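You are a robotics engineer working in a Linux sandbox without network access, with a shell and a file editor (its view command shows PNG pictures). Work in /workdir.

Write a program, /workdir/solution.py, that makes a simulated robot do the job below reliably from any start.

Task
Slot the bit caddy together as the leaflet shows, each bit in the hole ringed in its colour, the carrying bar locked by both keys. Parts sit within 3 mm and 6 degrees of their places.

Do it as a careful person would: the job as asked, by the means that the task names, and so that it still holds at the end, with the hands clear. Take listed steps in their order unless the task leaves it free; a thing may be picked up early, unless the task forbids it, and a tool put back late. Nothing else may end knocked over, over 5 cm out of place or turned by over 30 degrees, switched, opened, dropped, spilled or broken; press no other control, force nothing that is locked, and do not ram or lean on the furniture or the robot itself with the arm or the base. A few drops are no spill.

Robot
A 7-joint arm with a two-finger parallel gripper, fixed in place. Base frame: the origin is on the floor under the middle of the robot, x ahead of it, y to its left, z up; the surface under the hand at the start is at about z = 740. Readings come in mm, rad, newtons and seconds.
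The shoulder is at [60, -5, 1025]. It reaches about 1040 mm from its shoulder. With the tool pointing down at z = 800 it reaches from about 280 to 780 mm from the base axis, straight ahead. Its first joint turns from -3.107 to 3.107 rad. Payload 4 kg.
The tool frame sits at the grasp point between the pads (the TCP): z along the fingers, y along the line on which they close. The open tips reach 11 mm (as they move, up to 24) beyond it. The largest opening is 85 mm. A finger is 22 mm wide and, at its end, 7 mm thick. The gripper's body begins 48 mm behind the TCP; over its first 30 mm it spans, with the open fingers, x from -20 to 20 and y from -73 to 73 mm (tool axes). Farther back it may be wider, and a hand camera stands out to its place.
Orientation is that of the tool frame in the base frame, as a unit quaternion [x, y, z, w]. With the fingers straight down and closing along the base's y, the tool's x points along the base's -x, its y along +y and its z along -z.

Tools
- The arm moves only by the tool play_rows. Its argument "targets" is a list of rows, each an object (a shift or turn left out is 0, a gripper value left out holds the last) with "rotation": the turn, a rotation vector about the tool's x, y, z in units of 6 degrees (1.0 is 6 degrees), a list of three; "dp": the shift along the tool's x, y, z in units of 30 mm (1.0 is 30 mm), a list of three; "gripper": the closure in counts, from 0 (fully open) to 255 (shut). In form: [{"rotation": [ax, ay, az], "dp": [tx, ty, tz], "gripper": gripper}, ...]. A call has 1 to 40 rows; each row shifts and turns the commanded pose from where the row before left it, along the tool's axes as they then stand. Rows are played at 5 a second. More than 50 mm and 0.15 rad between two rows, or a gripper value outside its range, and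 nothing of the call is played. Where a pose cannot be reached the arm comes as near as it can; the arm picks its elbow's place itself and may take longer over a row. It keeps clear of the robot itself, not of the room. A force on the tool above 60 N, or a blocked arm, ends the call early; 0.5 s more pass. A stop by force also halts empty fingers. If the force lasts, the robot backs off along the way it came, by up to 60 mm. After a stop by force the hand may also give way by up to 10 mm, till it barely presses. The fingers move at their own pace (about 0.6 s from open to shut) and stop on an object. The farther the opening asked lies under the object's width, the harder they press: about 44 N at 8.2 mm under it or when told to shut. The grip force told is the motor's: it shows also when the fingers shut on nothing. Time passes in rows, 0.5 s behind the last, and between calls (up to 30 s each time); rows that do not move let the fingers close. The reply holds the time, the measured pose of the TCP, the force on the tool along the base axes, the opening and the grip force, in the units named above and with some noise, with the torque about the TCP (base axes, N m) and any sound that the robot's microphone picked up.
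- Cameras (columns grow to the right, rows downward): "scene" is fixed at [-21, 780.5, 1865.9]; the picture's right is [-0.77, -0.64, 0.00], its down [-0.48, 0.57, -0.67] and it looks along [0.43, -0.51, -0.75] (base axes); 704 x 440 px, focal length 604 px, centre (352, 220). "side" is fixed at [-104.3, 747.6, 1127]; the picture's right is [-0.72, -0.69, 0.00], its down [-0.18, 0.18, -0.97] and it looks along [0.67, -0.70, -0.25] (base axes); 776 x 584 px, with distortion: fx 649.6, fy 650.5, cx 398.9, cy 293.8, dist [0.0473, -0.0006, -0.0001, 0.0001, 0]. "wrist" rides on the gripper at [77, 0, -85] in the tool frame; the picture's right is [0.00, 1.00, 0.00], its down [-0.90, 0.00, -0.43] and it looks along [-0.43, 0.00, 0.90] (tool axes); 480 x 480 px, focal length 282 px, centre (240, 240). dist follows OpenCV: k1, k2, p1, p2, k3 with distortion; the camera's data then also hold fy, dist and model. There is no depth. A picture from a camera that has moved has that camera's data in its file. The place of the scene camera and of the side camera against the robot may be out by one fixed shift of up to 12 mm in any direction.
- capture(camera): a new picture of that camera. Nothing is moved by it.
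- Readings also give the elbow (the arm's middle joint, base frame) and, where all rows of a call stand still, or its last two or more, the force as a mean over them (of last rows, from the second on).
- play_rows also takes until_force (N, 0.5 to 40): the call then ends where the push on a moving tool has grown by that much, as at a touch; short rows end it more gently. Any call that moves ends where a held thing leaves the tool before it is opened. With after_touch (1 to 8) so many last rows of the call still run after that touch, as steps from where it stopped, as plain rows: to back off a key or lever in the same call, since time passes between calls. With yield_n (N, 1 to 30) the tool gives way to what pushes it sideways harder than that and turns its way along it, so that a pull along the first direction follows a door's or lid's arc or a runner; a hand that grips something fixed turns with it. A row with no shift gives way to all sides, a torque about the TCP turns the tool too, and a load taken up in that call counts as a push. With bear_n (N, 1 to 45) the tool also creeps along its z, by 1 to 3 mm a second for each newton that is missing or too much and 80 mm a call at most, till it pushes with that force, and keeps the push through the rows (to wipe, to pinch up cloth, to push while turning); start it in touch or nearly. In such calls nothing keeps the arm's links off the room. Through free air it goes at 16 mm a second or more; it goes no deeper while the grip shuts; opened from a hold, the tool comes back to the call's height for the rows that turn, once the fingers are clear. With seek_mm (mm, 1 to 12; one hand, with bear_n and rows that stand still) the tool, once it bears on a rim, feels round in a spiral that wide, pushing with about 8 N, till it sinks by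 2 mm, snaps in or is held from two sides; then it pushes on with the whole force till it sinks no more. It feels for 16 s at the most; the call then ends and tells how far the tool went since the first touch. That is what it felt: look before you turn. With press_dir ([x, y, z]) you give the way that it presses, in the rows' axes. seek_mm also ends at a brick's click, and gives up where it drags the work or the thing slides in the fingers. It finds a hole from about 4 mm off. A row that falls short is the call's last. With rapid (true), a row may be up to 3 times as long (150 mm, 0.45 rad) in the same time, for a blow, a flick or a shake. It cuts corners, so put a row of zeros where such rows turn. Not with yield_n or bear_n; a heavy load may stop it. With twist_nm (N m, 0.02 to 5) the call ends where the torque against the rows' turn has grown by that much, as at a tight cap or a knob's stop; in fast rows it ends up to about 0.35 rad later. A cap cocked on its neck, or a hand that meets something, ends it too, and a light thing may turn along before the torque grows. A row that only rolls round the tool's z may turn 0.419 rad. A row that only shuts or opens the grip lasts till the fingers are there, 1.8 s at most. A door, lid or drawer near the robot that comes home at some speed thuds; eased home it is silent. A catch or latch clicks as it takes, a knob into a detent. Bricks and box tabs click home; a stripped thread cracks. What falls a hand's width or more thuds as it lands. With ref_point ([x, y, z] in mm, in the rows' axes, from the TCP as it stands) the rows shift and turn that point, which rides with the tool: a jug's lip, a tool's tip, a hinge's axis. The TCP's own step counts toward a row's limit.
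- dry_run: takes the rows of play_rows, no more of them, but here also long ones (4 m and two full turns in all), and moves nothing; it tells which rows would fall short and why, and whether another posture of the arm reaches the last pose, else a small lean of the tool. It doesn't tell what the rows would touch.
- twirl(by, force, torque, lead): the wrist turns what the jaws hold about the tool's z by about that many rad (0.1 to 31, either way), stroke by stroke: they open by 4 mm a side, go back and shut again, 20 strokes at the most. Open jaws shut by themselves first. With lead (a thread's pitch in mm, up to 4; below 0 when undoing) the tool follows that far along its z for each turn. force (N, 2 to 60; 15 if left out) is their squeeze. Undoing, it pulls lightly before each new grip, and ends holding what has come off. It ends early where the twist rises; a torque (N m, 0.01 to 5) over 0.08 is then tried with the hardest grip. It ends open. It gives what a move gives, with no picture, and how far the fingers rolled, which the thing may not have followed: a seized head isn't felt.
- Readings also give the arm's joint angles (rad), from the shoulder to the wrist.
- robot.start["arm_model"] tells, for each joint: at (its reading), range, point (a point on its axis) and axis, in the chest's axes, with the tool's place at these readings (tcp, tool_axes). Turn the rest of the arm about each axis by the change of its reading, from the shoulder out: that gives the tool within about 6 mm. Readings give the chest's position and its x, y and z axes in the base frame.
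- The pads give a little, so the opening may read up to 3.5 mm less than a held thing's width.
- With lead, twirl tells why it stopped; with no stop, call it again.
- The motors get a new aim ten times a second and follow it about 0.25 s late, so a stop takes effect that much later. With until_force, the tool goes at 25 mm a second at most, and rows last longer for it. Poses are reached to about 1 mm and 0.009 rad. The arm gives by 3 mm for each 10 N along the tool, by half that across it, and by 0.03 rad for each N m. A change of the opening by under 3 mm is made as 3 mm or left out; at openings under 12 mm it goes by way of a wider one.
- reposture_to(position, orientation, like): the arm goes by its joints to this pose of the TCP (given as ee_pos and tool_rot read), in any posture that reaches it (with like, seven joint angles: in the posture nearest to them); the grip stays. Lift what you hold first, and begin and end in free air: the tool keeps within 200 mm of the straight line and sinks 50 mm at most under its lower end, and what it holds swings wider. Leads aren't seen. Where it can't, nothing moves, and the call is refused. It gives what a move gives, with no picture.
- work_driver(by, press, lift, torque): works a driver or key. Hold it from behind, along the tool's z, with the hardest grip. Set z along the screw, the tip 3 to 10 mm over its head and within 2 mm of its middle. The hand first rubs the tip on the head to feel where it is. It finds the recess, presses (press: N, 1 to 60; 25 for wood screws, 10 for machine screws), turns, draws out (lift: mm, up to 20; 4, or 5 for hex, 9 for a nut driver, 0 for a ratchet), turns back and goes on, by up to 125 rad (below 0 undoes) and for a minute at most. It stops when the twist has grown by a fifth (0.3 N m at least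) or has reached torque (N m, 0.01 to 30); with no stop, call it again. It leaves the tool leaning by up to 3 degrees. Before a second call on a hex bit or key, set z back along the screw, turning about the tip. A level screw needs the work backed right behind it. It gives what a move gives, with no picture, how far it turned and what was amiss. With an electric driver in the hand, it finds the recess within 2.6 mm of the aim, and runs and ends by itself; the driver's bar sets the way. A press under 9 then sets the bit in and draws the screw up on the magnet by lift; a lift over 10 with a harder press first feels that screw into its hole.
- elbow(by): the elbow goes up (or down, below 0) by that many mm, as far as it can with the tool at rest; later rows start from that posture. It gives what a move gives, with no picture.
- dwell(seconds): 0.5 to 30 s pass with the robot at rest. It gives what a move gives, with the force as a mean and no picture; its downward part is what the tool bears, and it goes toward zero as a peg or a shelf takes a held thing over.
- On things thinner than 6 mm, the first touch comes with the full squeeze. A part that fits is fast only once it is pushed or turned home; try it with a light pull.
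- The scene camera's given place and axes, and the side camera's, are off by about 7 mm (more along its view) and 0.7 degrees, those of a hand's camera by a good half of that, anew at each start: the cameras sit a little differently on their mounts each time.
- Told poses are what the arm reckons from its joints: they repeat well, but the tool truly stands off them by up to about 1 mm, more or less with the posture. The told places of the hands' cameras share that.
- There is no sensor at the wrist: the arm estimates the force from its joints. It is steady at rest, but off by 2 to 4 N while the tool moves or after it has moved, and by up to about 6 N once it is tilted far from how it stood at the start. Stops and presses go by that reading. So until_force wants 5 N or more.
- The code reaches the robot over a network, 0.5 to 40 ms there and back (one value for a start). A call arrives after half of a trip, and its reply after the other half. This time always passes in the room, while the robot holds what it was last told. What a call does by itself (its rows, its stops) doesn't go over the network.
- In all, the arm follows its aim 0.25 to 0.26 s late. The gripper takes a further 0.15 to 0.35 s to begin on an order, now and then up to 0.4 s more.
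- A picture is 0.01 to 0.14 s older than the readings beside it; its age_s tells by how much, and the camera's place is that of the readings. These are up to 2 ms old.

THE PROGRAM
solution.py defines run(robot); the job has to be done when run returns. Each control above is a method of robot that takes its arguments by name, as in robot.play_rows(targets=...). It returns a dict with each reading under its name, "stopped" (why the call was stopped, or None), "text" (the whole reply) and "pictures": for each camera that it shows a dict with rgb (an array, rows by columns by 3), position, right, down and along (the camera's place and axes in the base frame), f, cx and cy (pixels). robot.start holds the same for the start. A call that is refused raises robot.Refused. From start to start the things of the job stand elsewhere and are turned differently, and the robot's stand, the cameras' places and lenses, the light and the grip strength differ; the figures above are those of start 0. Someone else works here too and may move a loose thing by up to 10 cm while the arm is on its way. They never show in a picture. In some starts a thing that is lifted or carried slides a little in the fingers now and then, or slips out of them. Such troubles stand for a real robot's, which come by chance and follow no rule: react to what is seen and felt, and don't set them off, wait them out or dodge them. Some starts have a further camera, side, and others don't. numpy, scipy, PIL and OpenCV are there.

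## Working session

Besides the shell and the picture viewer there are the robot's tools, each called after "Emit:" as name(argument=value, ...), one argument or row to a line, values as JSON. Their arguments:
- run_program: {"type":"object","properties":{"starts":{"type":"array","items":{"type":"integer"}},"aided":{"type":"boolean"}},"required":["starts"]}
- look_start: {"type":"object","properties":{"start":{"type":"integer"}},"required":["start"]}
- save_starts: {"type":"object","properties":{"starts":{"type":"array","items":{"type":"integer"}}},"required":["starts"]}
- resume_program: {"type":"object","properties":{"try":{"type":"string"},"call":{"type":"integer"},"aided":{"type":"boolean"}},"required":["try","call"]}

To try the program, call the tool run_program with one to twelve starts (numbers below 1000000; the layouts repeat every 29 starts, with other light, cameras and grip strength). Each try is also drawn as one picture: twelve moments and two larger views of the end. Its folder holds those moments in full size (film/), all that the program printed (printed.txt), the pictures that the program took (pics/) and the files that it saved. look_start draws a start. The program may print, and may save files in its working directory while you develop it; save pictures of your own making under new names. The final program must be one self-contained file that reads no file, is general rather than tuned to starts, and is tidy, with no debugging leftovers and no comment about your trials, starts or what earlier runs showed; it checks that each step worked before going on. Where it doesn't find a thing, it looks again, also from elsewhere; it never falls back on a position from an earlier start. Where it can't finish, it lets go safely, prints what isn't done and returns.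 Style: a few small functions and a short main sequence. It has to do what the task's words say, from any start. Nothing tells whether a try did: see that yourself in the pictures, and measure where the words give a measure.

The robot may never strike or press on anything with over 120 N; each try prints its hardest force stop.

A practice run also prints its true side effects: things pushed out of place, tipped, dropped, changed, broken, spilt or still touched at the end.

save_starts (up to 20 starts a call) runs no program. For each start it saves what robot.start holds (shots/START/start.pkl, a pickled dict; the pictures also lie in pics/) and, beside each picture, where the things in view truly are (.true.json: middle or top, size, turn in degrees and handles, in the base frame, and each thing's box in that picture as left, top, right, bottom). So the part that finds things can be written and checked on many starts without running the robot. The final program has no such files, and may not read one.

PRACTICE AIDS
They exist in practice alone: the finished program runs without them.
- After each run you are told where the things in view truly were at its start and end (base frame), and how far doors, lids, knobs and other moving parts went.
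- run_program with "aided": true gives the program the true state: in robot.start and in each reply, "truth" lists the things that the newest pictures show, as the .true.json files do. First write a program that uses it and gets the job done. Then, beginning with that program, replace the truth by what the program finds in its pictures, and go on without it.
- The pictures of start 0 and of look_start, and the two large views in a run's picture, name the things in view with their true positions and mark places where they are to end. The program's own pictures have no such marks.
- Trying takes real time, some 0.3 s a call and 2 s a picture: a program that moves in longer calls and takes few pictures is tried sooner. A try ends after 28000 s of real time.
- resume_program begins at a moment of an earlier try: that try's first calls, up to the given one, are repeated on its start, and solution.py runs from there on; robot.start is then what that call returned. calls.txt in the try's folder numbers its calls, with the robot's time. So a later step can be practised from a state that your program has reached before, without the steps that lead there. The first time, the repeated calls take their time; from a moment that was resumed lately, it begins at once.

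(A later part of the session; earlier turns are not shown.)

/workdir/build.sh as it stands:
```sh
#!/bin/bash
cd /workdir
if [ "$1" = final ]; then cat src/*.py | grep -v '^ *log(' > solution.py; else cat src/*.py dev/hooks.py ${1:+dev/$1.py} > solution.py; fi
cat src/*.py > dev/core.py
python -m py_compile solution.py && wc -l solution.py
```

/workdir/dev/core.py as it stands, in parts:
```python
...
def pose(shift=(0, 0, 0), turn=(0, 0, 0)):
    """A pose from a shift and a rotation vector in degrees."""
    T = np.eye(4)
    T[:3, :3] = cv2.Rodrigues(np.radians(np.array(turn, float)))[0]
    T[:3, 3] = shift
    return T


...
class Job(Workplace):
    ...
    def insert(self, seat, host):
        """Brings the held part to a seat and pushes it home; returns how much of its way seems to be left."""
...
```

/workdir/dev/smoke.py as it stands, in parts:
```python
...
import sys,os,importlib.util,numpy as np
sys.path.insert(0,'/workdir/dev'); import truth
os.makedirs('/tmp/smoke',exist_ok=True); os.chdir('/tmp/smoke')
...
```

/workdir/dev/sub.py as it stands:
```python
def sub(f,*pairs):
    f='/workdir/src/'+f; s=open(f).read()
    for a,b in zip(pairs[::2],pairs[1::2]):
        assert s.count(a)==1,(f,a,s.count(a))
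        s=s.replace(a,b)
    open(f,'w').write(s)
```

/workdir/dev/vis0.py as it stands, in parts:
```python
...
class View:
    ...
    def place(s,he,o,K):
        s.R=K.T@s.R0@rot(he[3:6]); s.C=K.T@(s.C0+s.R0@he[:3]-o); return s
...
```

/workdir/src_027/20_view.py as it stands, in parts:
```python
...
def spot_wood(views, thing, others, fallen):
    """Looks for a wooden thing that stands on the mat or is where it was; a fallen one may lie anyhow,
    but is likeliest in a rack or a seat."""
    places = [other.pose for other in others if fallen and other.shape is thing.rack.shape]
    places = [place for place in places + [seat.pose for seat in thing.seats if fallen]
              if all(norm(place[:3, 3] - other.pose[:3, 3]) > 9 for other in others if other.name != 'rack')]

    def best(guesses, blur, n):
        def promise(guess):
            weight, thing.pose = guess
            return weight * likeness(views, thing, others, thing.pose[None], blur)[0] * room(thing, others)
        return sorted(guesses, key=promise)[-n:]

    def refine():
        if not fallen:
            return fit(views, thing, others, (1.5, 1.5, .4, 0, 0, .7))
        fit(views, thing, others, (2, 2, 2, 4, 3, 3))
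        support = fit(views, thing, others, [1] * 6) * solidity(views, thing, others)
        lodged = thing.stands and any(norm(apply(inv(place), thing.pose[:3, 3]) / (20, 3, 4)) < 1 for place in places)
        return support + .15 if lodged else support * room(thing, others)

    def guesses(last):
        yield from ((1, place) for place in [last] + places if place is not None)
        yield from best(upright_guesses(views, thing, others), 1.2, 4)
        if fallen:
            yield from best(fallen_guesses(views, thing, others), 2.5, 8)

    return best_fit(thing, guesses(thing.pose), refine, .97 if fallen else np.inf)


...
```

Emit:
run_program(
  starts=[500,501,502,503,504,505,506,507,508,509],
  aided=false,
)

```text
start 500: the program crashed; ended at 72 s after 45 calls; force stops 0; side effects: none; picture: runs/027_start500/film.png
truly, at the start (base frame, mm): gable end middle [569.0, -60.0, 826.0], turned -45.0 degrees; long side rail middle [576.0, -230.0, 772.0], turned -135.0 degrees; gable end middle [530.0, -99.0, 826.0], turned -45.0 degrees; long side rail middle [619.0, -272.0, 772.0], turned -135.0 degrees; tenoned rail middle [402.0, -494.0, 782.0], turned -135.0 degrees; cross divider middle [491.0, -138.0, 772.0], turned -45.0 degrees; cross divider middle [454.0, -175.0, 772.0], turned -45.0 degrees; cross divider middle [416.0, -213.0, 772.0], turned -45.0 degrees; white boring bit middle [156.0, -643.0, 795.0], turned -135.0 degrees; yellow boring bit middle [63.0, -637.0, 795.0], turned -135.0 degrees; orange boring bit middle [69.0, -730.0, 795.0], turned -135.0 degrees; red boring bit middle [151.0, -549.0, 795.0], turned -135.0 degrees; green boring bit middle [-2.0, -709.0, 760.0], turned -133.0 degrees; blue boring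 bit middle [200.0, -599.0, 795.0], turned -135.0 degrees; purple boring bit middle [67.0, -563.0, 762.0], turned -40.0 degrees; black boring bit middle [180.0, -730.0, 757.0], turned 5.0 degrees
truly, at the end (base frame, mm): gable end middle [569.0, -60.0, 826.0], turned -45.0 degrees; long side rail middle [576.0, -230.0, 772.0], turned -135.0 degrees; gable end middle [530.0, -99.0, 826.0], turned -45.0 degrees; long side rail middle [619.0, -272.0, 772.0], turned -135.0 degrees; tenoned rail middle [402.0, -494.0, 782.0], turned -135.0 degrees; cross divider middle [491.0, -138.0, 772.0], turned -45.0 degrees; cross divider middle [454.0, -175.0, 772.0], turned -45.0 degrees; cross divider middle [416.0, -213.0, 772.0], turned -45.0 degrees; white boring bit middle [156.0, -643.0, 795.0], turned -135.0 degrees; yellow boring bit middle [63.0, -637.0, 795.0], turned -135.0 degrees; orange boring bit middle [69.0, -730.0, 795.0], turned -135.0 degrees; red boring bit middle [151.0, -549.0, 795.0], turned -135.0 degrees; green boring bit middle [-2.0, -709.0, 760.0], turned -133.0 degrees; blue boring bit middle [200.0, -599.0, 795.0], turned -135.0 degrees; purple boring bit middle [67.0, -563.0, 762.0], turned -40.0 degrees; black boring bit middle [180.0, -730.0, 757.0], turned 5.0 degrees
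Traceback (most recent call last):
  File "solution.py", line 1658, in run
    job.take_stock()
    ~~~~~~~~~~~~~~^^
  File "solution.py", line 1271, in take_stock
    if not self.spot(self.block, views):
           ~~~~~~~~~^^^^^^^^^^^^^^^^^^^
  File "solution.py", line 1262, in spot
    support, enough = spot_wood(views, thing, self.things(thing), fallen), .8 if fallen else .6
                      ~~~~~~~~~^^^^^^^^^^^^^^^^^^^^^^^^^^^^^^^^^^^^^^^^^^
  File "solution.py", line 734, in spot_wood
    places = [place for place in places + [seat.pose for seat in thing.seats if fallen]
                                                                 ^^^^^^^^^^^
AttributeError: 'Thing' object has no attribute 'seats'

start 501: the program crashed; ended at 74 s after 45 calls; force stops 0; side effects: none; picture: runs/027_start501/film.png
truly, at the start (base frame, mm): gable end middle [495.0, 410.0, 826.0], turned 0.0 degrees; long side rail middle [620.0, 295.0, 772.0], turned -90.0 degrees; gable end middle [495.0, 355.0, 826.0], turned 0.0 degrees; long side rail middle [680.0, 295.0, 772.0], turned -90.0 degrees; tenoned rail middle [683.0, -15.0, 782.0], turned -90.0 degrees; cross divider middle [495.0, 300.0, 772.0], turned 0.0 degrees; cross divider middle [495.0, 247.0, 772.0], turned 0.0 degrees; cross divider middle [495.0, 194.0, 772.0], turned 0.0 degrees; white boring bit middle [615.0, -294.0, 795.0], turned -90.0 degrees; yellow boring bit middle [545.0, -356.0, 795.0], turned -90.0 degrees; orange boring bit middle [615.0, -418.0, 795.0], turned -90.0 degrees; red boring bit middle [545.0, -232.0, 795.0], turned -90.0 degrees; green boring bit middle [464.0, -434.0, 760.0], turned -105.0 degrees; blue boring bit middle [676.0, -214.0, 761.0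], turned -44.0 degrees; purple boring bit middle [545.0, -294.0, 795.0], turned -90.0 degrees; black boring bit middle [615.0, -356.0, 795.0], turned -90.0 degrees
truly, at the end (base frame, mm): gable end middle [495.0, 410.0, 826.0], turned 0.0 degrees; long side rail middle [620.0, 295.0, 772.0], turned -90.0 degrees; gable end middle [495.0, 355.0, 826.0], turned 0.0 degrees; long side rail middle [680.0, 295.0, 772.0], turned -90.0 degrees; tenoned rail middle [683.0, -15.0, 782.0], turned -90.0 degrees; cross divider middle [495.0, 300.0, 772.0], turned 0.0 degrees; cross divider middle [495.0, 247.0, 772.0], turned 0.0 degrees; cross divider middle [495.0, 194.0, 772.0], turned 0.0 degrees; white boring bit middle [615.0, -294.0, 795.0], turned -90.0 degrees; yellow boring bit middle [545.0, -356.0, 795.0], turned -90.0 degrees; orange boring bit middle [615.0, -418.0, 795.0], turned -90.0 degrees; red boring bit middle [545.0, -232.0, 795.0], turned -90.0 degrees; green boring bit middle [464.0, -434.0, 760.0], turned -105.0 degrees; blue boring bit middle [676.0, -214.0, 761.0], turned -44.0 degrees; purple boring bit middle [545.0, -294.0, 795.0], turned -90.0 degrees; black boring bit middle [615.0, -356.0, 795.0], turned -90.0 degrees
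Traceback (most recent call last):
  File "solution.py", line 1658, in run
    job.take_stock()
    ~~~~~~~~~~~~~~^^
  File "solution.py", line 1271, in take_stock
    if not self.spot(self.block, views):
           ~~~~~~~~~^^^^^^^^^^^^^^^^^^^
  File "solution.py", line 1262, in spot
    support, enough = spot_wood(views, thing, self.things(thing), fallen), .8 if fallen else .6
                      ~~~~~~~~~^^^^^^^^^^^^^^^^^^^^^^^^^^^^^^^^^^^^^^^^^^
  File "solution.py", line 734, in spot_wood
    places = [place for place in places + [seat.pose for seat in thing.seats if fallen]
                                                                 ^^^^^^^^^^^
AttributeError: 'Thing' object has no attribute 'seats'

start 502: the program crashed; ended at 74 s after 45 calls; force stops 0; side effects: none; picture: runs/027_start502/film.png
truly, at the start (base frame, mm): gable end middle [545.0, 410.0, 826.0], turned 0.0 degrees; long side rail middle [670.0, 295.0, 772.0], turned -90.0 degrees; gable end middle [545.0, 355.0, 826.0], turned 0.0 degrees; long side rail middle [730.0, 295.0, 772.0], turned -90.0 degrees; tenoned rail middle [733.0, -15.0, 782.0], turned -90.0 degrees; cross divider middle [545.0, 300.0, 772.0], turned 0.0 degrees; cross divider middle [545.0, 247.0, 772.0], turned 0.0 degrees; cross divider middle [545.0, 194.0, 772.0], turned 0.0 degrees; white boring bit middle [665.0, -294.0, 795.0], turned -90.0 degrees; yellow boring bit middle [595.0, -356.0, 795.0], turned -90.0 degrees; orange boring bit middle [665.0, -418.0, 795.0], turned -90.0 degrees; red boring bit middle [595.0, -232.0, 795.0], turned -90.0 degrees; green boring bit middle [595.0, -418.0, 795.0], turned -90.0 degrees; blue boring bit middle [712.0, -249.0, 761.0],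 turned -166.0 degrees; purple boring bit middle [550.0, -307.0, 762.0], turned 176.0 degrees; black boring bit middle [711.0, -356.0, 764.0], turned 0.0 degrees
truly, at the end (base frame, mm): gable end middle [545.0, 410.0, 826.0], turned 0.0 degrees; long side rail middle [670.0, 295.0, 772.0], turned -90.0 degrees; gable end middle [545.0, 355.0, 826.0], turned 0.0 degrees; long side rail middle [730.0, 295.0, 772.0], turned -90.0 degrees; tenoned rail middle [733.0, -15.0, 782.0], turned -90.0 degrees; cross divider middle [545.0, 300.0, 772.0], turned 0.0 degrees; cross divider middle [545.0, 247.0, 772.0], turned 0.0 degrees; cross divider middle [545.0, 194.0, 772.0], turned 0.0 degrees; white boring bit middle [665.0, -294.0, 795.0], turned -90.0 degrees; yellow boring bit middle [595.0, -356.0, 795.0], turned -90.0 degrees; orange boring bit middle [665.0, -418.0, 795.0], turned -90.0 degrees; red boring bit middle [595.0, -232.0, 795.0], turned -90.0 degrees; green boring bit middle [595.0, -418.0, 795.0], turned -90.0 degrees; blue boring bit middle [712.0, -249.0, 761.0], turned -166.0 degrees; purple boring bit middle [550.0, -307.0, 762.0], turned 176.0 degrees; black boring bit middle [711.0, -356.0, 764.0], turned 0.0 degrees
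Traceback (most recent call last):
  File "solution.py", line 1658, in run
    job.take_stock()
    ~~~~~~~~~~~~~~^^
  File "solution.py", line 1271, in take_stock
    if not self.spot(self.block, views):
           ~~~~~~~~~^^^^^^^^^^^^^^^^^^^
  File "solution.py", line 1262, in spot
    support, enough = spot_wood(views, thing, self.things(thing), fallen), .8 if fallen else .6
                      ~~~~~~~~~^^^^^^^^^^^^^^^^^^^^^^^^^^^^^^^^^^^^^^^^^^
  File "solution.py", line 734, in spot_wood
    places = [place for place in places + [seat.pose for seat in thing.seats if fallen]
                                                                 ^^^^^^^^^^^
AttributeError: 'Thing' object has no attribute 'seats'

start 503: the program crashed; ended at 75 s after 45 calls; force stops 0; side effects: none; picture: runs/027_start503/film.png
truly, at the start (base frame, mm): gable end middle [495.0, 460.0, 826.0], turned 0.0 degrees; long side rail middle [620.0, 345.0, 772.0], turned -90.0 degrees; gable end middle [495.0, 405.0, 826.0], turned 0.0 degrees; long side rail middle [680.0, 345.0, 772.0], turned -90.0 degrees; tenoned rail middle [683.0, 35.0, 782.0], turned -90.0 degrees; cross divider middle [495.0, 350.0, 772.0], turned 0.0 degrees; cross divider middle [495.0, 297.0, 772.0], turned 0.0 degrees; cross divider middle [495.0, 244.0, 772.0], turned 0.0 degrees; white boring bit middle [615.0, -244.0, 795.0], turned -90.0 degrees; yellow boring bit middle [545.0, -306.0, 795.0], turned -90.0 degrees; orange boring bit middle [615.0, -368.0, 795.0], turned -90.0 degrees; red boring bit middle [545.0, -182.0, 795.0], turned -90.0 degrees; green boring bit middle [474.0, -409.0, 760.0], turned -82.0 degrees; blue boring bit middle [710.0, -213.0, 783.0],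 turned -27.0 degrees; purple boring bit middle [545.0, -244.0, 795.0], turned -90.0 degrees; black boring bit middle [615.0, -306.0, 795.0], turned -90.0 degrees
truly, at the end (base frame, mm): gable end middle [495.0, 460.0, 826.0], turned 0.0 degrees; long side rail middle [620.0, 345.0, 772.0], turned -90.0 degrees; gable end middle [495.0, 405.0, 826.0], turned 0.0 degrees; long side rail middle [680.0, 345.0, 772.0], turned -90.0 degrees; tenoned rail middle [683.0, 35.0, 782.0], turned -90.0 degrees; cross divider middle [495.0, 350.0, 772.0], turned 0.0 degrees; cross divider middle [495.0, 297.0, 772.0], turned 0.0 degrees; cross divider middle [495.0, 244.0, 772.0], turned 0.0 degrees; white boring bit middle [615.0, -244.0, 795.0], turned -90.0 degrees; yellow boring bit middle [545.0, -306.0, 795.0], turned -90.0 degrees; orange boring bit middle [615.0, -368.0, 795.0], turned -90.0 degrees; red boring bit middle [545.0, -182.0, 795.0], turned -90.0 degrees; green boring bit middle [474.0, -409.0, 760.0], turned -82.0 degrees; blue boring bit middle [710.0, -213.0, 783.0], turned -27.0 degrees; purple boring bit middle [545.0, -244.0, 795.0], turned -90.0 degrees; black boring bit middle [615.0, -306.0, 795.0], turned -90.0 degrees
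Traceback (most recent call last):
  File "solution.py", line 1658, in run
    job.take_stock()
    ~~~~~~~~~~~~~~^^
  File "solution.py", line 1271, in take_stock
    if not self.spot(self.block, views):
           ~~~~~~~~~^^^^^^^^^^^^^^^^^^^
  File "solution.py", line 1262, in spot
    support, enough = spot_wood(views, thing, self.things(thing), fallen), .8 if fallen else .6
                      ~~~~~~~~~^^^^^^^^^^^^^^^^^^^^^^^^^^^^^^^^^^^^^^^^^^
  File "solution.py", line 734, in spot_wood
    places = [place for place in places + [seat.pose for seat in thing.seats if fallen]
                                                                 ^^^^^^^^^^^
AttributeError: 'Thing' object has no attribute 'seats'

start 504: the program crashed; ended at 75 s after 45 calls; force stops 0; side effects: none; picture: runs/027_start504/film.png
truly, at the start (base frame, mm): gable end middle [495.0, 410.0, 826.0], turned 0.0 degrees; long side rail middle [620.0, 295.0, 772.0], turned -90.0 degrees; gable end middle [495.0, 355.0, 826.0], turned 0.0 degrees; long side rail middle [680.0, 295.0, 772.0], turned -90.0 degrees; tenoned rail middle [683.0, -15.0, 782.0], turned -90.0 degrees; cross divider middle [495.0, 300.0, 772.0], turned 0.0 degrees; cross divider middle [495.0, 247.0, 772.0], turned 0.0 degrees; cross divider middle [495.0, 194.0, 772.0], turned 0.0 degrees; white boring bit middle [615.0, -294.0, 795.0], turned -90.0 degrees; yellow boring bit middle [545.0, -356.0, 795.0], turned -90.0 degrees; orange boring bit middle [615.0, -418.0, 795.0], turned -90.0 degrees; red boring bit middle [545.0, -232.0, 795.0], turned -90.0 degrees; green boring bit middle [568.0, -461.0, 760.0], turned 81.0 degrees; blue boring bit middle [615.0, -232.0, 795.0],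 turned -90.0 degrees; purple boring bit middle [488.0, -257.0, 762.0], turned 21.0 degrees; black boring bit middle [615.0, -356.0, 795.0], turned -90.0 degrees
truly, at the end (base frame, mm): gable end middle [495.0, 410.0, 826.0], turned 0.0 degrees; long side rail middle [620.0, 295.0, 772.0], turned -90.0 degrees; gable end middle [495.0, 355.0, 826.0], turned 0.0 degrees; long side rail middle [680.0, 295.0, 772.0], turned -90.0 degrees; tenoned rail middle [683.0, -15.0, 782.0], turned -90.0 degrees; cross divider middle [495.0, 300.0, 772.0], turned 0.0 degrees; cross divider middle [495.0, 247.0, 772.0], turned 0.0 degrees; cross divider middle [495.0, 194.0, 772.0], turned 0.0 degrees; white boring bit middle [615.0, -294.0, 795.0], turned -90.0 degrees; yellow boring bit middle [545.0, -356.0, 795.0], turned -90.0 degrees; orange boring bit middle [615.0, -418.0, 795.0], turned -90.0 degrees; red boring bit middle [545.0, -232.0, 795.0], turned -90.0 degrees; green boring bit middle [568.0, -461.0, 760.0], turned 81.0 degrees; blue boring bit middle [615.0, -232.0, 795.0], turned -90.0 degrees; purple boring bit middle [488.0, -257.0, 762.0], turned 21.0 degrees; black boring bit middle [615.0, -356.0, 795.0], turned -90.0 degrees
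Traceback (most recent call last):
  File "solution.py", line 1658, in run
    job.take_stock()
    ~~~~~~~~~~~~~~^^
  File "solution.py", line 1271, in take_stock
    if not self.spot(self.block, views):
           ~~~~~~~~~^^^^^^^^^^^^^^^^^^^
  File "solution.py", line 1262, in spot
    support, enough = spot_wood(views, thing, self.things(thing), fallen), .8 if fallen else .6
                      ~~~~~~~~~^^^^^^^^^^^^^^^^^^^^^^^^^^^^^^^^^^^^^^^^^^
  File "solution.py", line 734, in spot_wood
    places = [place for place in places + [seat.pose for seat in thing.seats if fallen]
                                                                 ^^^^^^^^^^^
AttributeError: 'Thing' object has no attribute 'seats'

start 505: the program crashed; ended at 73 s after 45 calls; force stops 0; side effects: none; picture: runs/027_start505/film.png
truly, at the start (base frame, mm): gable end middle [711.0, 10.0, 826.0], turned -45.0 degrees; long side rail middle [718.0, -159.0, 772.0], turned -135.0 degrees; gable end middle [672.0, -28.0, 826.0], turned -45.0 degrees; long side rail middle [760.0, -202.0, 772.0], turned -135.0 degrees; tenoned rail middle [543.0, -423.0, 782.0], turned -135.0 degrees; cross divider middle [633.0, -67.0, 772.0], turned -45.0 degrees; cross divider middle [595.0, -105.0, 772.0], turned -45.0 degrees; cross divider middle [558.0, -142.0, 772.0], turned -45.0 degrees; white boring bit middle [298.0, -572.0, 795.0], turned -135.0 degrees; yellow boring bit middle [204.0, -566.0, 795.0], turned -135.0 degrees; orange boring bit middle [210.0, -660.0, 795.0], turned -135.0 degrees; red boring bit middle [292.0, -479.0, 795.0], turned -135.0 degrees; green boring bit middle [148.0, -667.0, 760.0], turned -146.0 degrees; blue boring bit middle [406.0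, -547.0, 761.0], turned 145.0 degrees; purple boring bit middle [248.0, -523.0, 795.0], turned -135.0 degrees; black boring bit middle [294.0, -805.0, 752.0], turned -139.0 degrees
truly, at the end (base frame, mm): gable end middle [711.0, 10.0, 826.0], turned -45.0 degrees; long side rail middle [718.0, -159.0, 772.0], turned -135.0 degrees; gable end middle [672.0, -28.0, 826.0], turned -45.0 degrees; long side rail middle [760.0, -202.0, 772.0], turned -135.0 degrees; tenoned rail middle [543.0, -423.0, 782.0], turned -135.0 degrees; cross divider middle [633.0, -67.0, 772.0], turned -45.0 degrees; cross divider middle [595.0, -105.0, 772.0], turned -45.0 degrees; cross divider middle [558.0, -142.0, 772.0], turned -45.0 degrees; white boring bit middle [298.0, -572.0, 795.0], turned -135.0 degrees; yellow boring bit middle [204.0, -566.0, 795.0], turned -135.0 degrees; orange boring bit middle [210.0, -660.0, 795.0], turned -135.0 degrees; red boring bit middle [292.0, -479.0, 795.0], turned -135.0 degrees; green boring bit middle [148.0, -667.0, 760.0], turned -146.0 degrees; blue boring bit middle [406.0, -547.0, 761.0], turned 145.0 degrees; purple boring bit middle [248.0, -523.0, 795.0], turned -135.0 degrees; black boring bit middle [294.0, -805.0, 752.0], turned -139.0 degrees
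Traceback (most recent call last):
  File "solution.py", line 1658, in run
    job.take_stock()
    ~~~~~~~~~~~~~~^^
  File "solution.py", line 1271, in take_stock
    if not self.spot(self.block, views):
           ~~~~~~~~~^^^^^^^^^^^^^^^^^^^
  File "solution.py", line 1262, in spot
    support, enough = spot_wood(views, thing, self.things(thing), fallen), .8 if fallen else .6
                      ~~~~~~~~~^^^^^^^^^^^^^^^^^^^^^^^^^^^^^^^^^^^^^^^^^^
  File "solution.py", line 734, in spot_wood
    places = [place for place in places + [seat.pose for seat in thing.seats if fallen]
                                                                 ^^^^^^^^^^^
AttributeError: 'Thing' object has no attribute 'seats'

start 506: the program crashed; ended at 74 s after 45 calls; force stops 0; side effects: none; picture: runs/027_start506/film.png
truly, at the start (base frame, mm): gable end middle [545.0, 360.0, 826.0], turned 0.0 degrees; long side rail middle [670.0, 245.0, 772.0], turned -90.0 degrees; gable end middle [545.0, 305.0, 826.0], turned 0.0 degrees; long side rail middle [730.0, 245.0, 772.0], turned -90.0 degrees; tenoned rail middle [733.0, -65.0, 782.0], turned -90.0 degrees; cross divider middle [545.0, 250.0, 772.0], turned 0.0 degrees; cross divider middle [545.0, 197.0, 772.0], turned 0.0 degrees; cross divider middle [545.0, 144.0, 772.0], turned 0.0 degrees; white boring bit middle [665.0, -344.0, 795.0], turned -90.0 degrees; yellow boring bit middle [595.0, -406.0, 795.0], turned -90.0 degrees; orange boring bit middle [665.0, -468.0, 795.0], turned -90.0 degrees; red boring bit middle [595.0, -282.0, 795.0], turned -90.0 degrees; green boring bit middle [561.0, -438.0, 773.0], turned -127.0 degrees; blue boring bit middle [699.0, -257.0, 761.0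], turned 156.0 degrees; purple boring bit middle [595.0, -344.0, 795.0], turned -90.0 degrees; black boring bit middle [754.0, -430.0, 757.0], turned 31.0 degrees
truly, at the end (base frame, mm): gable end middle [545.0, 360.0, 826.0], turned 0.0 degrees; long side rail middle [670.0, 245.0, 772.0], turned -90.0 degrees; gable end middle [545.0, 305.0, 826.0], turned 0.0 degrees; long side rail middle [730.0, 245.0, 772.0], turned -90.0 degrees; tenoned rail middle [733.0, -65.0, 782.0], turned -90.0 degrees; cross divider middle [545.0, 250.0, 772.0], turned 0.0 degrees; cross divider middle [545.0, 197.0, 772.0], turned 0.0 degrees; cross divider middle [545.0, 144.0, 772.0], turned 0.0 degrees; white boring bit middle [665.0, -344.0, 795.0], turned -90.0 degrees; yellow boring bit middle [595.0, -406.0, 795.0], turned -90.0 degrees; orange boring bit middle [665.0, -468.0, 795.0], turned -90.0 degrees; red boring bit middle [595.0, -282.0, 795.0], turned -90.0 degrees; green boring bit middle [561.0, -438.0, 773.0], turned -127.0 degrees; blue boring bit middle [699.0, -257.0, 761.0], turned 156.0 degrees; purple boring bit middle [595.0, -344.0, 795.0], turned -90.0 degrees; black boring bit middle [754.0, -430.0, 757.0], turned 31.0 degrees
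Traceback (most recent call last):
  File "solution.py", line 1658, in run
    job.take_stock()
    ~~~~~~~~~~~~~~^^
  File "solution.py", line 1271, in take_stock
    if not self.spot(self.block, views):
           ~~~~~~~~~^^^^^^^^^^^^^^^^^^^
  File "solution.py", line 1262, in spot
    support, enough = spot_wood(views, thing, self.things(thing), fallen), .8 if fallen else .6
                      ~~~~~~~~~^^^^^^^^^^^^^^^^^^^^^^^^^^^^^^^^^^^^^^^^^^
  File "solution.py", line 734, in spot_wood
    places = [place for place in places + [seat.pose for seat in thing.seats if fallen]
                                                                 ^^^^^^^^^^^
AttributeError: 'Thing' object has no attribute 'seats'

start 507: the program crashed; ended at 74 s after 45 calls; force stops 0; side effects: none; picture: runs/027_start507/film.png
truly, at the start (base frame, mm): gable end middle [495.0, 460.0, 826.0], turned 0.0 degrees; long side rail middle [620.0, 345.0, 772.0], turned -90.0 degrees; gable end middle [495.0, 405.0, 826.0], turned 0.0 degrees; long side rail middle [680.0, 345.0, 772.0], turned -90.0 degrees; tenoned rail middle [683.0, 35.0, 782.0], turned -90.0 degrees; cross divider middle [495.0, 350.0, 772.0], turned 0.0 degrees; cross divider middle [495.0, 297.0, 772.0], turned 0.0 degrees; cross divider middle [495.0, 244.0, 772.0], turned 0.0 degrees; white boring bit middle [615.0, -244.0, 795.0], turned -90.0 degrees; yellow boring bit middle [545.0, -306.0, 795.0], turned -90.0 degrees; orange boring bit middle [615.0, -368.0, 795.0], turned -90.0 degrees; red boring bit middle [545.0, -182.0, 795.0], turned -90.0 degrees; green boring bit middle [486.0, -356.0, 760.0], turned 164.0 degrees; blue boring bit middle [671.0, -163.0, 761.0],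 turned -29.0 degrees; purple boring bit middle [545.0, -244.0, 795.0], turned -90.0 degrees; black boring bit middle [664.0, -310.0, 764.0], turned 161.0 degrees
truly, at the end (base frame, mm): gable end middle [495.0, 460.0, 826.0], turned 0.0 degrees; long side rail middle [620.0, 345.0, 772.0], turned -90.0 degrees; gable end middle [495.0, 405.0, 826.0], turned 0.0 degrees; long side rail middle [680.0, 345.0, 772.0], turned -90.0 degrees; tenoned rail middle [683.0, 35.0, 782.0], turned -90.0 degrees; cross divider middle [495.0, 350.0, 772.0], turned 0.0 degrees; cross divider middle [495.0, 297.0, 772.0], turned 0.0 degrees; cross divider middle [495.0, 244.0, 772.0], turned 0.0 degrees; white boring bit middle [615.0, -244.0, 795.0], turned -90.0 degrees; yellow boring bit middle [545.0, -306.0, 795.0], turned -90.0 degrees; orange boring bit middle [615.0, -368.0, 795.0], turned -90.0 degrees; red boring bit middle [545.0, -182.0, 795.0], turned -90.0 degrees; green boring bit middle [486.0, -356.0, 760.0], turned 164.0 degrees; blue boring bit middle [671.0, -163.0, 761.0], turned -29.0 degrees; purple boring bit middle [545.0, -244.0, 795.0], turned -90.0 degrees; black boring bit middle [664.0, -310.0, 764.0], turned 161.0 degrees
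Traceback (most recent call last):
  File "solution.py", line 1658, in run
    job.take_stock()
    ~~~~~~~~~~~~~~^^
  File "solution.py", line 1271, in take_stock
    if not self.spot(self.block, views):
           ~~~~~~~~~^^^^^^^^^^^^^^^^^^^
  File "solution.py", line 1262, in spot
    support, enough = spot_wood(views, thing, self.things(thing), fallen), .8 if fallen else .6
                      ~~~~~~~~~^^^^^^^^^^^^^^^^^^^^^^^^^^^^^^^^^^^^^^^^^^
  File "solution.py", line 734, in spot_wood
    places = [place for place in places + [seat.pose for seat in thing.seats if fallen]
                                                                 ^^^^^^^^^^^
AttributeError: 'Thing' object has no attribute 'seats'

start 508: the program crashed; ended at 75 s after 45 calls; force stops 0; side effects: none; picture: runs/027_start508/film.png
truly, at the start (base frame, mm): gable end middle [545.0, 410.0, 826.0], turned 0.0 degrees; long side rail middle [670.0, 295.0, 772.0], turned -90.0 degrees; gable end middle [545.0, 355.0, 826.0], turned 0.0 degrees; long side rail middle [730.0, 295.0, 772.0], turned -90.0 degrees; tenoned rail middle [733.0, -15.0, 782.0], turned -90.0 degrees; cross divider middle [545.0, 300.0, 772.0], turned 0.0 degrees; cross divider middle [545.0, 247.0, 772.0], turned 0.0 degrees; cross divider middle [545.0, 194.0, 772.0], turned 0.0 degrees; white boring bit middle [665.0, -294.0, 795.0], turned -90.0 degrees; yellow boring bit middle [595.0, -356.0, 795.0], turned -90.0 degrees; orange boring bit middle [665.0, -418.0, 795.0], turned -90.0 degrees; red boring bit middle [595.0, -233.0, 795.0], turned -89.0 degrees; green boring bit middle [512.0, -418.0, 760.0], turned 38.0 degrees; blue boring bit middle [720.0, -217.0, 761.0],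 turned 40.0 degrees; purple boring bit middle [573.0, -270.0, 779.0], turned 55.0 degrees; black boring bit middle [665.0, -356.0, 795.0], turned -90.0 degrees
truly, at the end (base frame, mm): gable end middle [545.0, 410.0, 826.0], turned 0.0 degrees; long side rail middle [670.0, 295.0, 772.0], turned -90.0 degrees; gable end middle [545.0, 355.0, 826.0], turned 0.0 degrees; long side rail middle [730.0, 295.0, 772.0], turned -90.0 degrees; tenoned rail middle [733.0, -15.0, 782.0], turned -90.0 degrees; cross divider middle [545.0, 300.0, 772.0], turned 0.0 degrees; cross divider middle [545.0, 247.0, 772.0], turned 0.0 degrees; cross divider middle [545.0, 194.0, 772.0], turned 0.0 degrees; white boring bit middle [665.0, -294.0, 795.0], turned -90.0 degrees; yellow boring bit middle [595.0, -356.0, 795.0], turned -90.0 degrees; orange boring bit middle [665.0, -418.0, 795.0], turned -90.0 degrees; red boring bit middle [595.0, -233.0, 795.0], turned -89.0 degrees; green boring bit middle [512.0, -418.0, 760.0], turned 38.0 degrees; blue boring bit middle [720.0, -217.0, 761.0], turned 40.0 degrees; purple boring bit middle [573.0, -270.0, 779.0], turned 55.0 degrees; black boring bit middle [665.0, -356.0, 795.0], turned -90.0 degrees
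Traceback (most recent call last):
  File "solution.py", line 1658, in run
    job.take_stock()
    ~~~~~~~~~~~~~~^^
  File "solution.py", line 1271, in take_stock
    if not self.spot(self.block, views):
           ~~~~~~~~~^^^^^^^^^^^^^^^^^^^
  File "solution.py", line 1262, in spot
    support, enough = spot_wood(views, thing, self.things(thing), fallen), .8 if fallen else .6
                      ~~~~~~~~~^^^^^^^^^^^^^^^^^^^^^^^^^^^^^^^^^^^^^^^^^^
  File "solution.py", line 734, in spot_wood
    places = [place for place in places + [seat.pose for seat in thing.seats if fallen]
                                                                 ^^^^^^^^^^^
AttributeError: 'Thing' object has no attribute 'seats'

start 509: the program crashed; ended at 74 s after 45 calls; force stops 0; side effects: none; picture: runs/027_start509/film.png
truly, at the start (base frame, mm): gable end middle [495.0, 460.0, 826.0], turned 0.0 degrees; long side rail middle [620.0, 345.0, 772.0], turned -90.0 degrees; gable end middle [495.0, 405.0, 826.0], turned 0.0 degrees; long side rail middle [680.0, 345.0, 772.0], turned -90.0 degrees; tenoned rail middle [683.0, 35.0, 782.0], turned -90.0 degrees; cross divider middle [495.0, 350.0, 772.0], turned 0.0 degrees; cross divider middle [495.0, 297.0, 772.0], turned 0.0 degrees; cross divider middle [495.0, 244.0, 772.0], turned 0.0 degrees; white boring bit middle [615.0, -244.0, 795.0], turned -90.0 degrees; yellow boring bit middle [545.0, -306.0, 795.0], turned -90.0 degrees; orange boring bit middle [615.0, -368.0, 795.0], turned -90.0 degrees; red boring bit middle [545.0, -182.0, 795.0], turned -90.0 degrees; green boring bit middle [545.0, -408.0, 760.0], turned 77.0 degrees; blue boring bit middle [691.0, -182.0, 759.0], turned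 -90.0 degrees; purple boring bit middle [545.0, -244.0, 795.0], turned -90.0 degrees; black boring bit middle [707.0, -374.0, 757.0], turned -69.0 degrees
truly, at the end (base frame, mm): gable end middle [495.0, 460.0, 826.0], turned 0.0 degrees; long side rail middle [620.0, 345.0, 772.0], turned -90.0 degrees; gable end middle [495.0, 405.0, 826.0], turned 0.0 degrees; long side rail middle [680.0, 345.0, 772.0], turned -90.0 degrees; tenoned rail middle [683.0, 35.0, 782.0], turned -90.0 degrees; cross divider middle [495.0, 350.0, 772.0], turned 0.0 degrees; cross divider middle [495.0, 297.0, 772.0], turned 0.0 degrees; cross divider middle [495.0, 244.0, 772.0], turned 0.0 degrees; white boring bit middle [615.0, -244.0, 795.0], turned -90.0 degrees; yellow boring bit middle [545.0, -306.0, 795.0], turned -90.0 degrees; orange boring bit middle [615.0, -368.0, 795.0], turned -90.0 degrees; red boring bit middle [545.0, -182.0, 795.0], turned -90.0 degrees; green boring bit middle [545.0, -408.0, 760.0], turned 77.0 degrees; blue boring bit middle [691.0, -182.0, 759.0], turned -90.0 degrees; purple boring bit middle [545.0, -244.0, 795.0], turned -90.0 degrees; black boring bit middle [707.0, -374.0, 757.0], turned -69.0 degrees
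Traceback (most recent call last):
  File "solution.py", line 1658, in run
    job.take_stock()
    ~~~~~~~~~~~~~~^^
  File "solution.py", line 1271, in take_stock
    if not self.spot(self.block, views):
           ~~~~~~~~~^^^^^^^^^^^^^^^^^^^
  File "solution.py", line 1262, in spot
    support, enough = spot_wood(views, thing, self.things(thing), fallen), .8 if fallen else .6
                      ~~~~~~~~~^^^^^^^^^^^^^^^^^^^^^^^^^^^^^^^^^^^^^^^^^^
  File "solution.py", line 734, in spot_wood
    places = [place for place in places + [seat.pose for seat in thing.seats if fallen]
                                                                 ^^^^^^^^^^^
AttributeError: 'Thing' object has no attribute 'seats'
```

```bash
cd /workdir; cat > dev/_e.py <<'E'
import sys; sys.path.insert(0,'/workdir/dev')
from sub import sub
sub('20_view.py', '''    places = [other.pose for other in others if fallen and other.shape is thing.rack.shape]
    places = [place for place in places + [seat.pose for seat in thing.seats if fallen]
              if all(norm(place[:3, 3] - other.pose[:3, 3]) > 9 for other in others if other.name != 'rack')]
''', '''    berths = [other for other in others if other.shape is thing.rack.shape] + thing.seats if fallen else []
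    places = [berth.pose for berth in berths
              if all(norm((berth.pose - other.pose)[:3, 3]) > 9 for other in others if other.name != 'rack')]
''')
E
python dev/_e.py; ./build.sh t3; sed -n 20,40p dev/test_stock.py; cd dev; (OMP_NUM_THREADS=1 python test_stock.py 020 351 355 358 364 365 > /tmp/o1 2>&1 &  OMP_NUM_THREADS=1 python test_stock.py 020 366 367 368 369 370 > /tmp/o2 2>&1; wait); cat /tmp/o1 /tmp/o2 | cut -c1-200
```

```text
1750 solution.py
        r=sp(th,v,*a); S[id(th)]=float(L[-1].split('(')[0].split('False')[0].split()[-1]); return r
    j.spot=spot
    j.take_stock(); B=truth.bits(s); out=[]
    for p in j.parts:
        if p in j.bits: e=99 if p.lost else norm(apply(p.pose,43.5*UP)-B[p.name][0]) if p.name in B else -1
        else: e=99 if p.lost else min(norm((p.pose-T)[:3,3]) for q,T in zip(j.parts,NOM) if q.name==p.name)
        out.append(f"{p.name[:3]}{'' if p.lost or p.stands else '*'} {S[id(p)]:.2f}/{e:.0f}"+('!!' if e>4 else ''))
    print(s,f'{time.time()-t:.0f}s blk {S[id(j.block)]}/{norm(j.block.pose[:2,3]-(30,-310)):.0f}',' '.join(out),flush=True)
351 105s blk 0.94/1 gab 0.82/1 gab 0.82/1 ten 0.91/1 sid 0.87/1 sid 0.85/1 div 0.91/1 div 0.89/1 div 0.86/1 bla* 0.72/2 pur* 0.74/1 blu* 0.78/2 gre* 0.71/2 red 1.12/1 ora 1.09/1 yel 1.11/2 whi 1.12/1 
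355 93s blk 0.91/1 gab 0.76/2 gab 0.80/2 ten 0.82/1 sid 0.75/2 sid 0.74/2 div 0.86/2 div 0.86/1 div 0.86/1 bla* 0.78/1 pur* 0.72/2 blu 1.05/1 gre* 0.73/0 red 1.08/1 ora 1.11/1 yel 1.13/1 whi 0.99/1 ba
358 87s blk 0.88/1 gab 0.77/1 gab 0.74/1 ten 0.78/1 sid 0.77/1 sid 0.72/1 div 0.86/1 div 0.85/1 div 0.78/1 bla 0.96/2 pur 1.02/2 blu 0.59/1 gre* 0.65/3 red 1.05/2 ora 1.01/2 yel 1.03/2 whi 0.99/2 bar 
364 93s blk 0.87/2 gab 0.73/1 gab 0.69/1 ten 0.78/1 sid 0.86/1 sid 0.83/1 div 0.85/1 div 0.84/1 div 0.81/1 bla* 0.63/3 pur 0.98/2 blu* 0.70/2 gre* 0.57/11!! red 1.02/2 ora 0.98/2 yel 1.00/2 whi 1.00/2
365 106s blk 0.94/1 gab 0.81/1 gab 0.79/1 ten 0.86/1 sid 0.90/1 sid 0.91/1 div 0.92/1 div 0.89/2 div 0.86/1 bla* 0.78/2 pur* 0.73/2 blu* 0.77/2 gre* 0.64/2 red 1.05/2 ora 1.06/2 yel 1.06/2 whi 1.07/2 
366 95s blk 0.91/0 gab 0.80/1 gab 0.80/1 ten 0.91/0 sid 0.89/1 sid 0.87/1 div 0.93/1 div 0.90/1 div 0.87/1 bla 0.67/2 pur 1.10/1 blu* 0.75/2 gre* 0.72/1 red 1.10/1 ora 1.08/1 yel 1.12/1 whi 1.10/1 bar
367 103s blk 0.93/1 gab 0.82/1 gab 0.84/1 ten 0.91/1 sid 0.90/1 sid 0.87/1 div 0.90/1 div 0.91/1 div 0.90/1 bla* 0.75/1 pur* 0.73/1 blu* 0.75/2 gre* 0.77/1 red 1.08/2 ora 1.07/3 yel 1.11/2 whi 1.10/2 
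368 101s blk 0.93/0 gab 0.81/1 gab 0.82/1 ten 0.91/1 sid 0.90/2 sid 0.90/1 div 0.90/1 div 0.90/1 div 0.87/1 bla* 0.79/1 pur* 0.80/1 blu* 0.83/1 gre* 0.67/1 red 1.10/1 ora 1.11/1 yel 1.11/1 whi 1.10/1 
369 94s blk 0.91/1 gab 0.84/1 gab 0.82/1 ten 0.91/1 sid 0.91/2 sid 0.89/1 div 0.92/2 div 0.91/2 div 0.88/2 bla 1.07/2 pur* 0.74/2 blu* 0.77/2 gre* 0.74/1 red 1.09/2 ora 1.08/2 yel 1.12/2 whi 1.11/2 ba
370 94s blk 0.93/1 gab 0.81/1 gab 0.78/1 ten 0.89/1 sid 0.86/1 sid 0.83/1 div 0.86/1 div 0.87/1 div 0.85/2 bla* 0.66/2 pur 1.00/2 blu* 0.77/2 gre* 0.70/2 red 1.06/2 ora 1.05/2 yel 1.05/2 whi 1.04/2 ba
```

```bash
cd /workdir; ./build.sh final; awk 'length>120' solution.py | wc -l; OMP_NUM_THREADS=1 timeout 500 python dev/smoke.py 5 2>&1 | tail -2 | cut -c1-60; rm -rf src_027; cp -r src src_028; rm -rf runs/027_*; df -h . | tail -1
```

```text
1665 solution.py
0
The caddy is complete.
end 1062 ['gab', 'gab', 'ten', 'sid', 'sid', 'div', 'div', '
/dev/vda        252G   16G   66G  20% /
```

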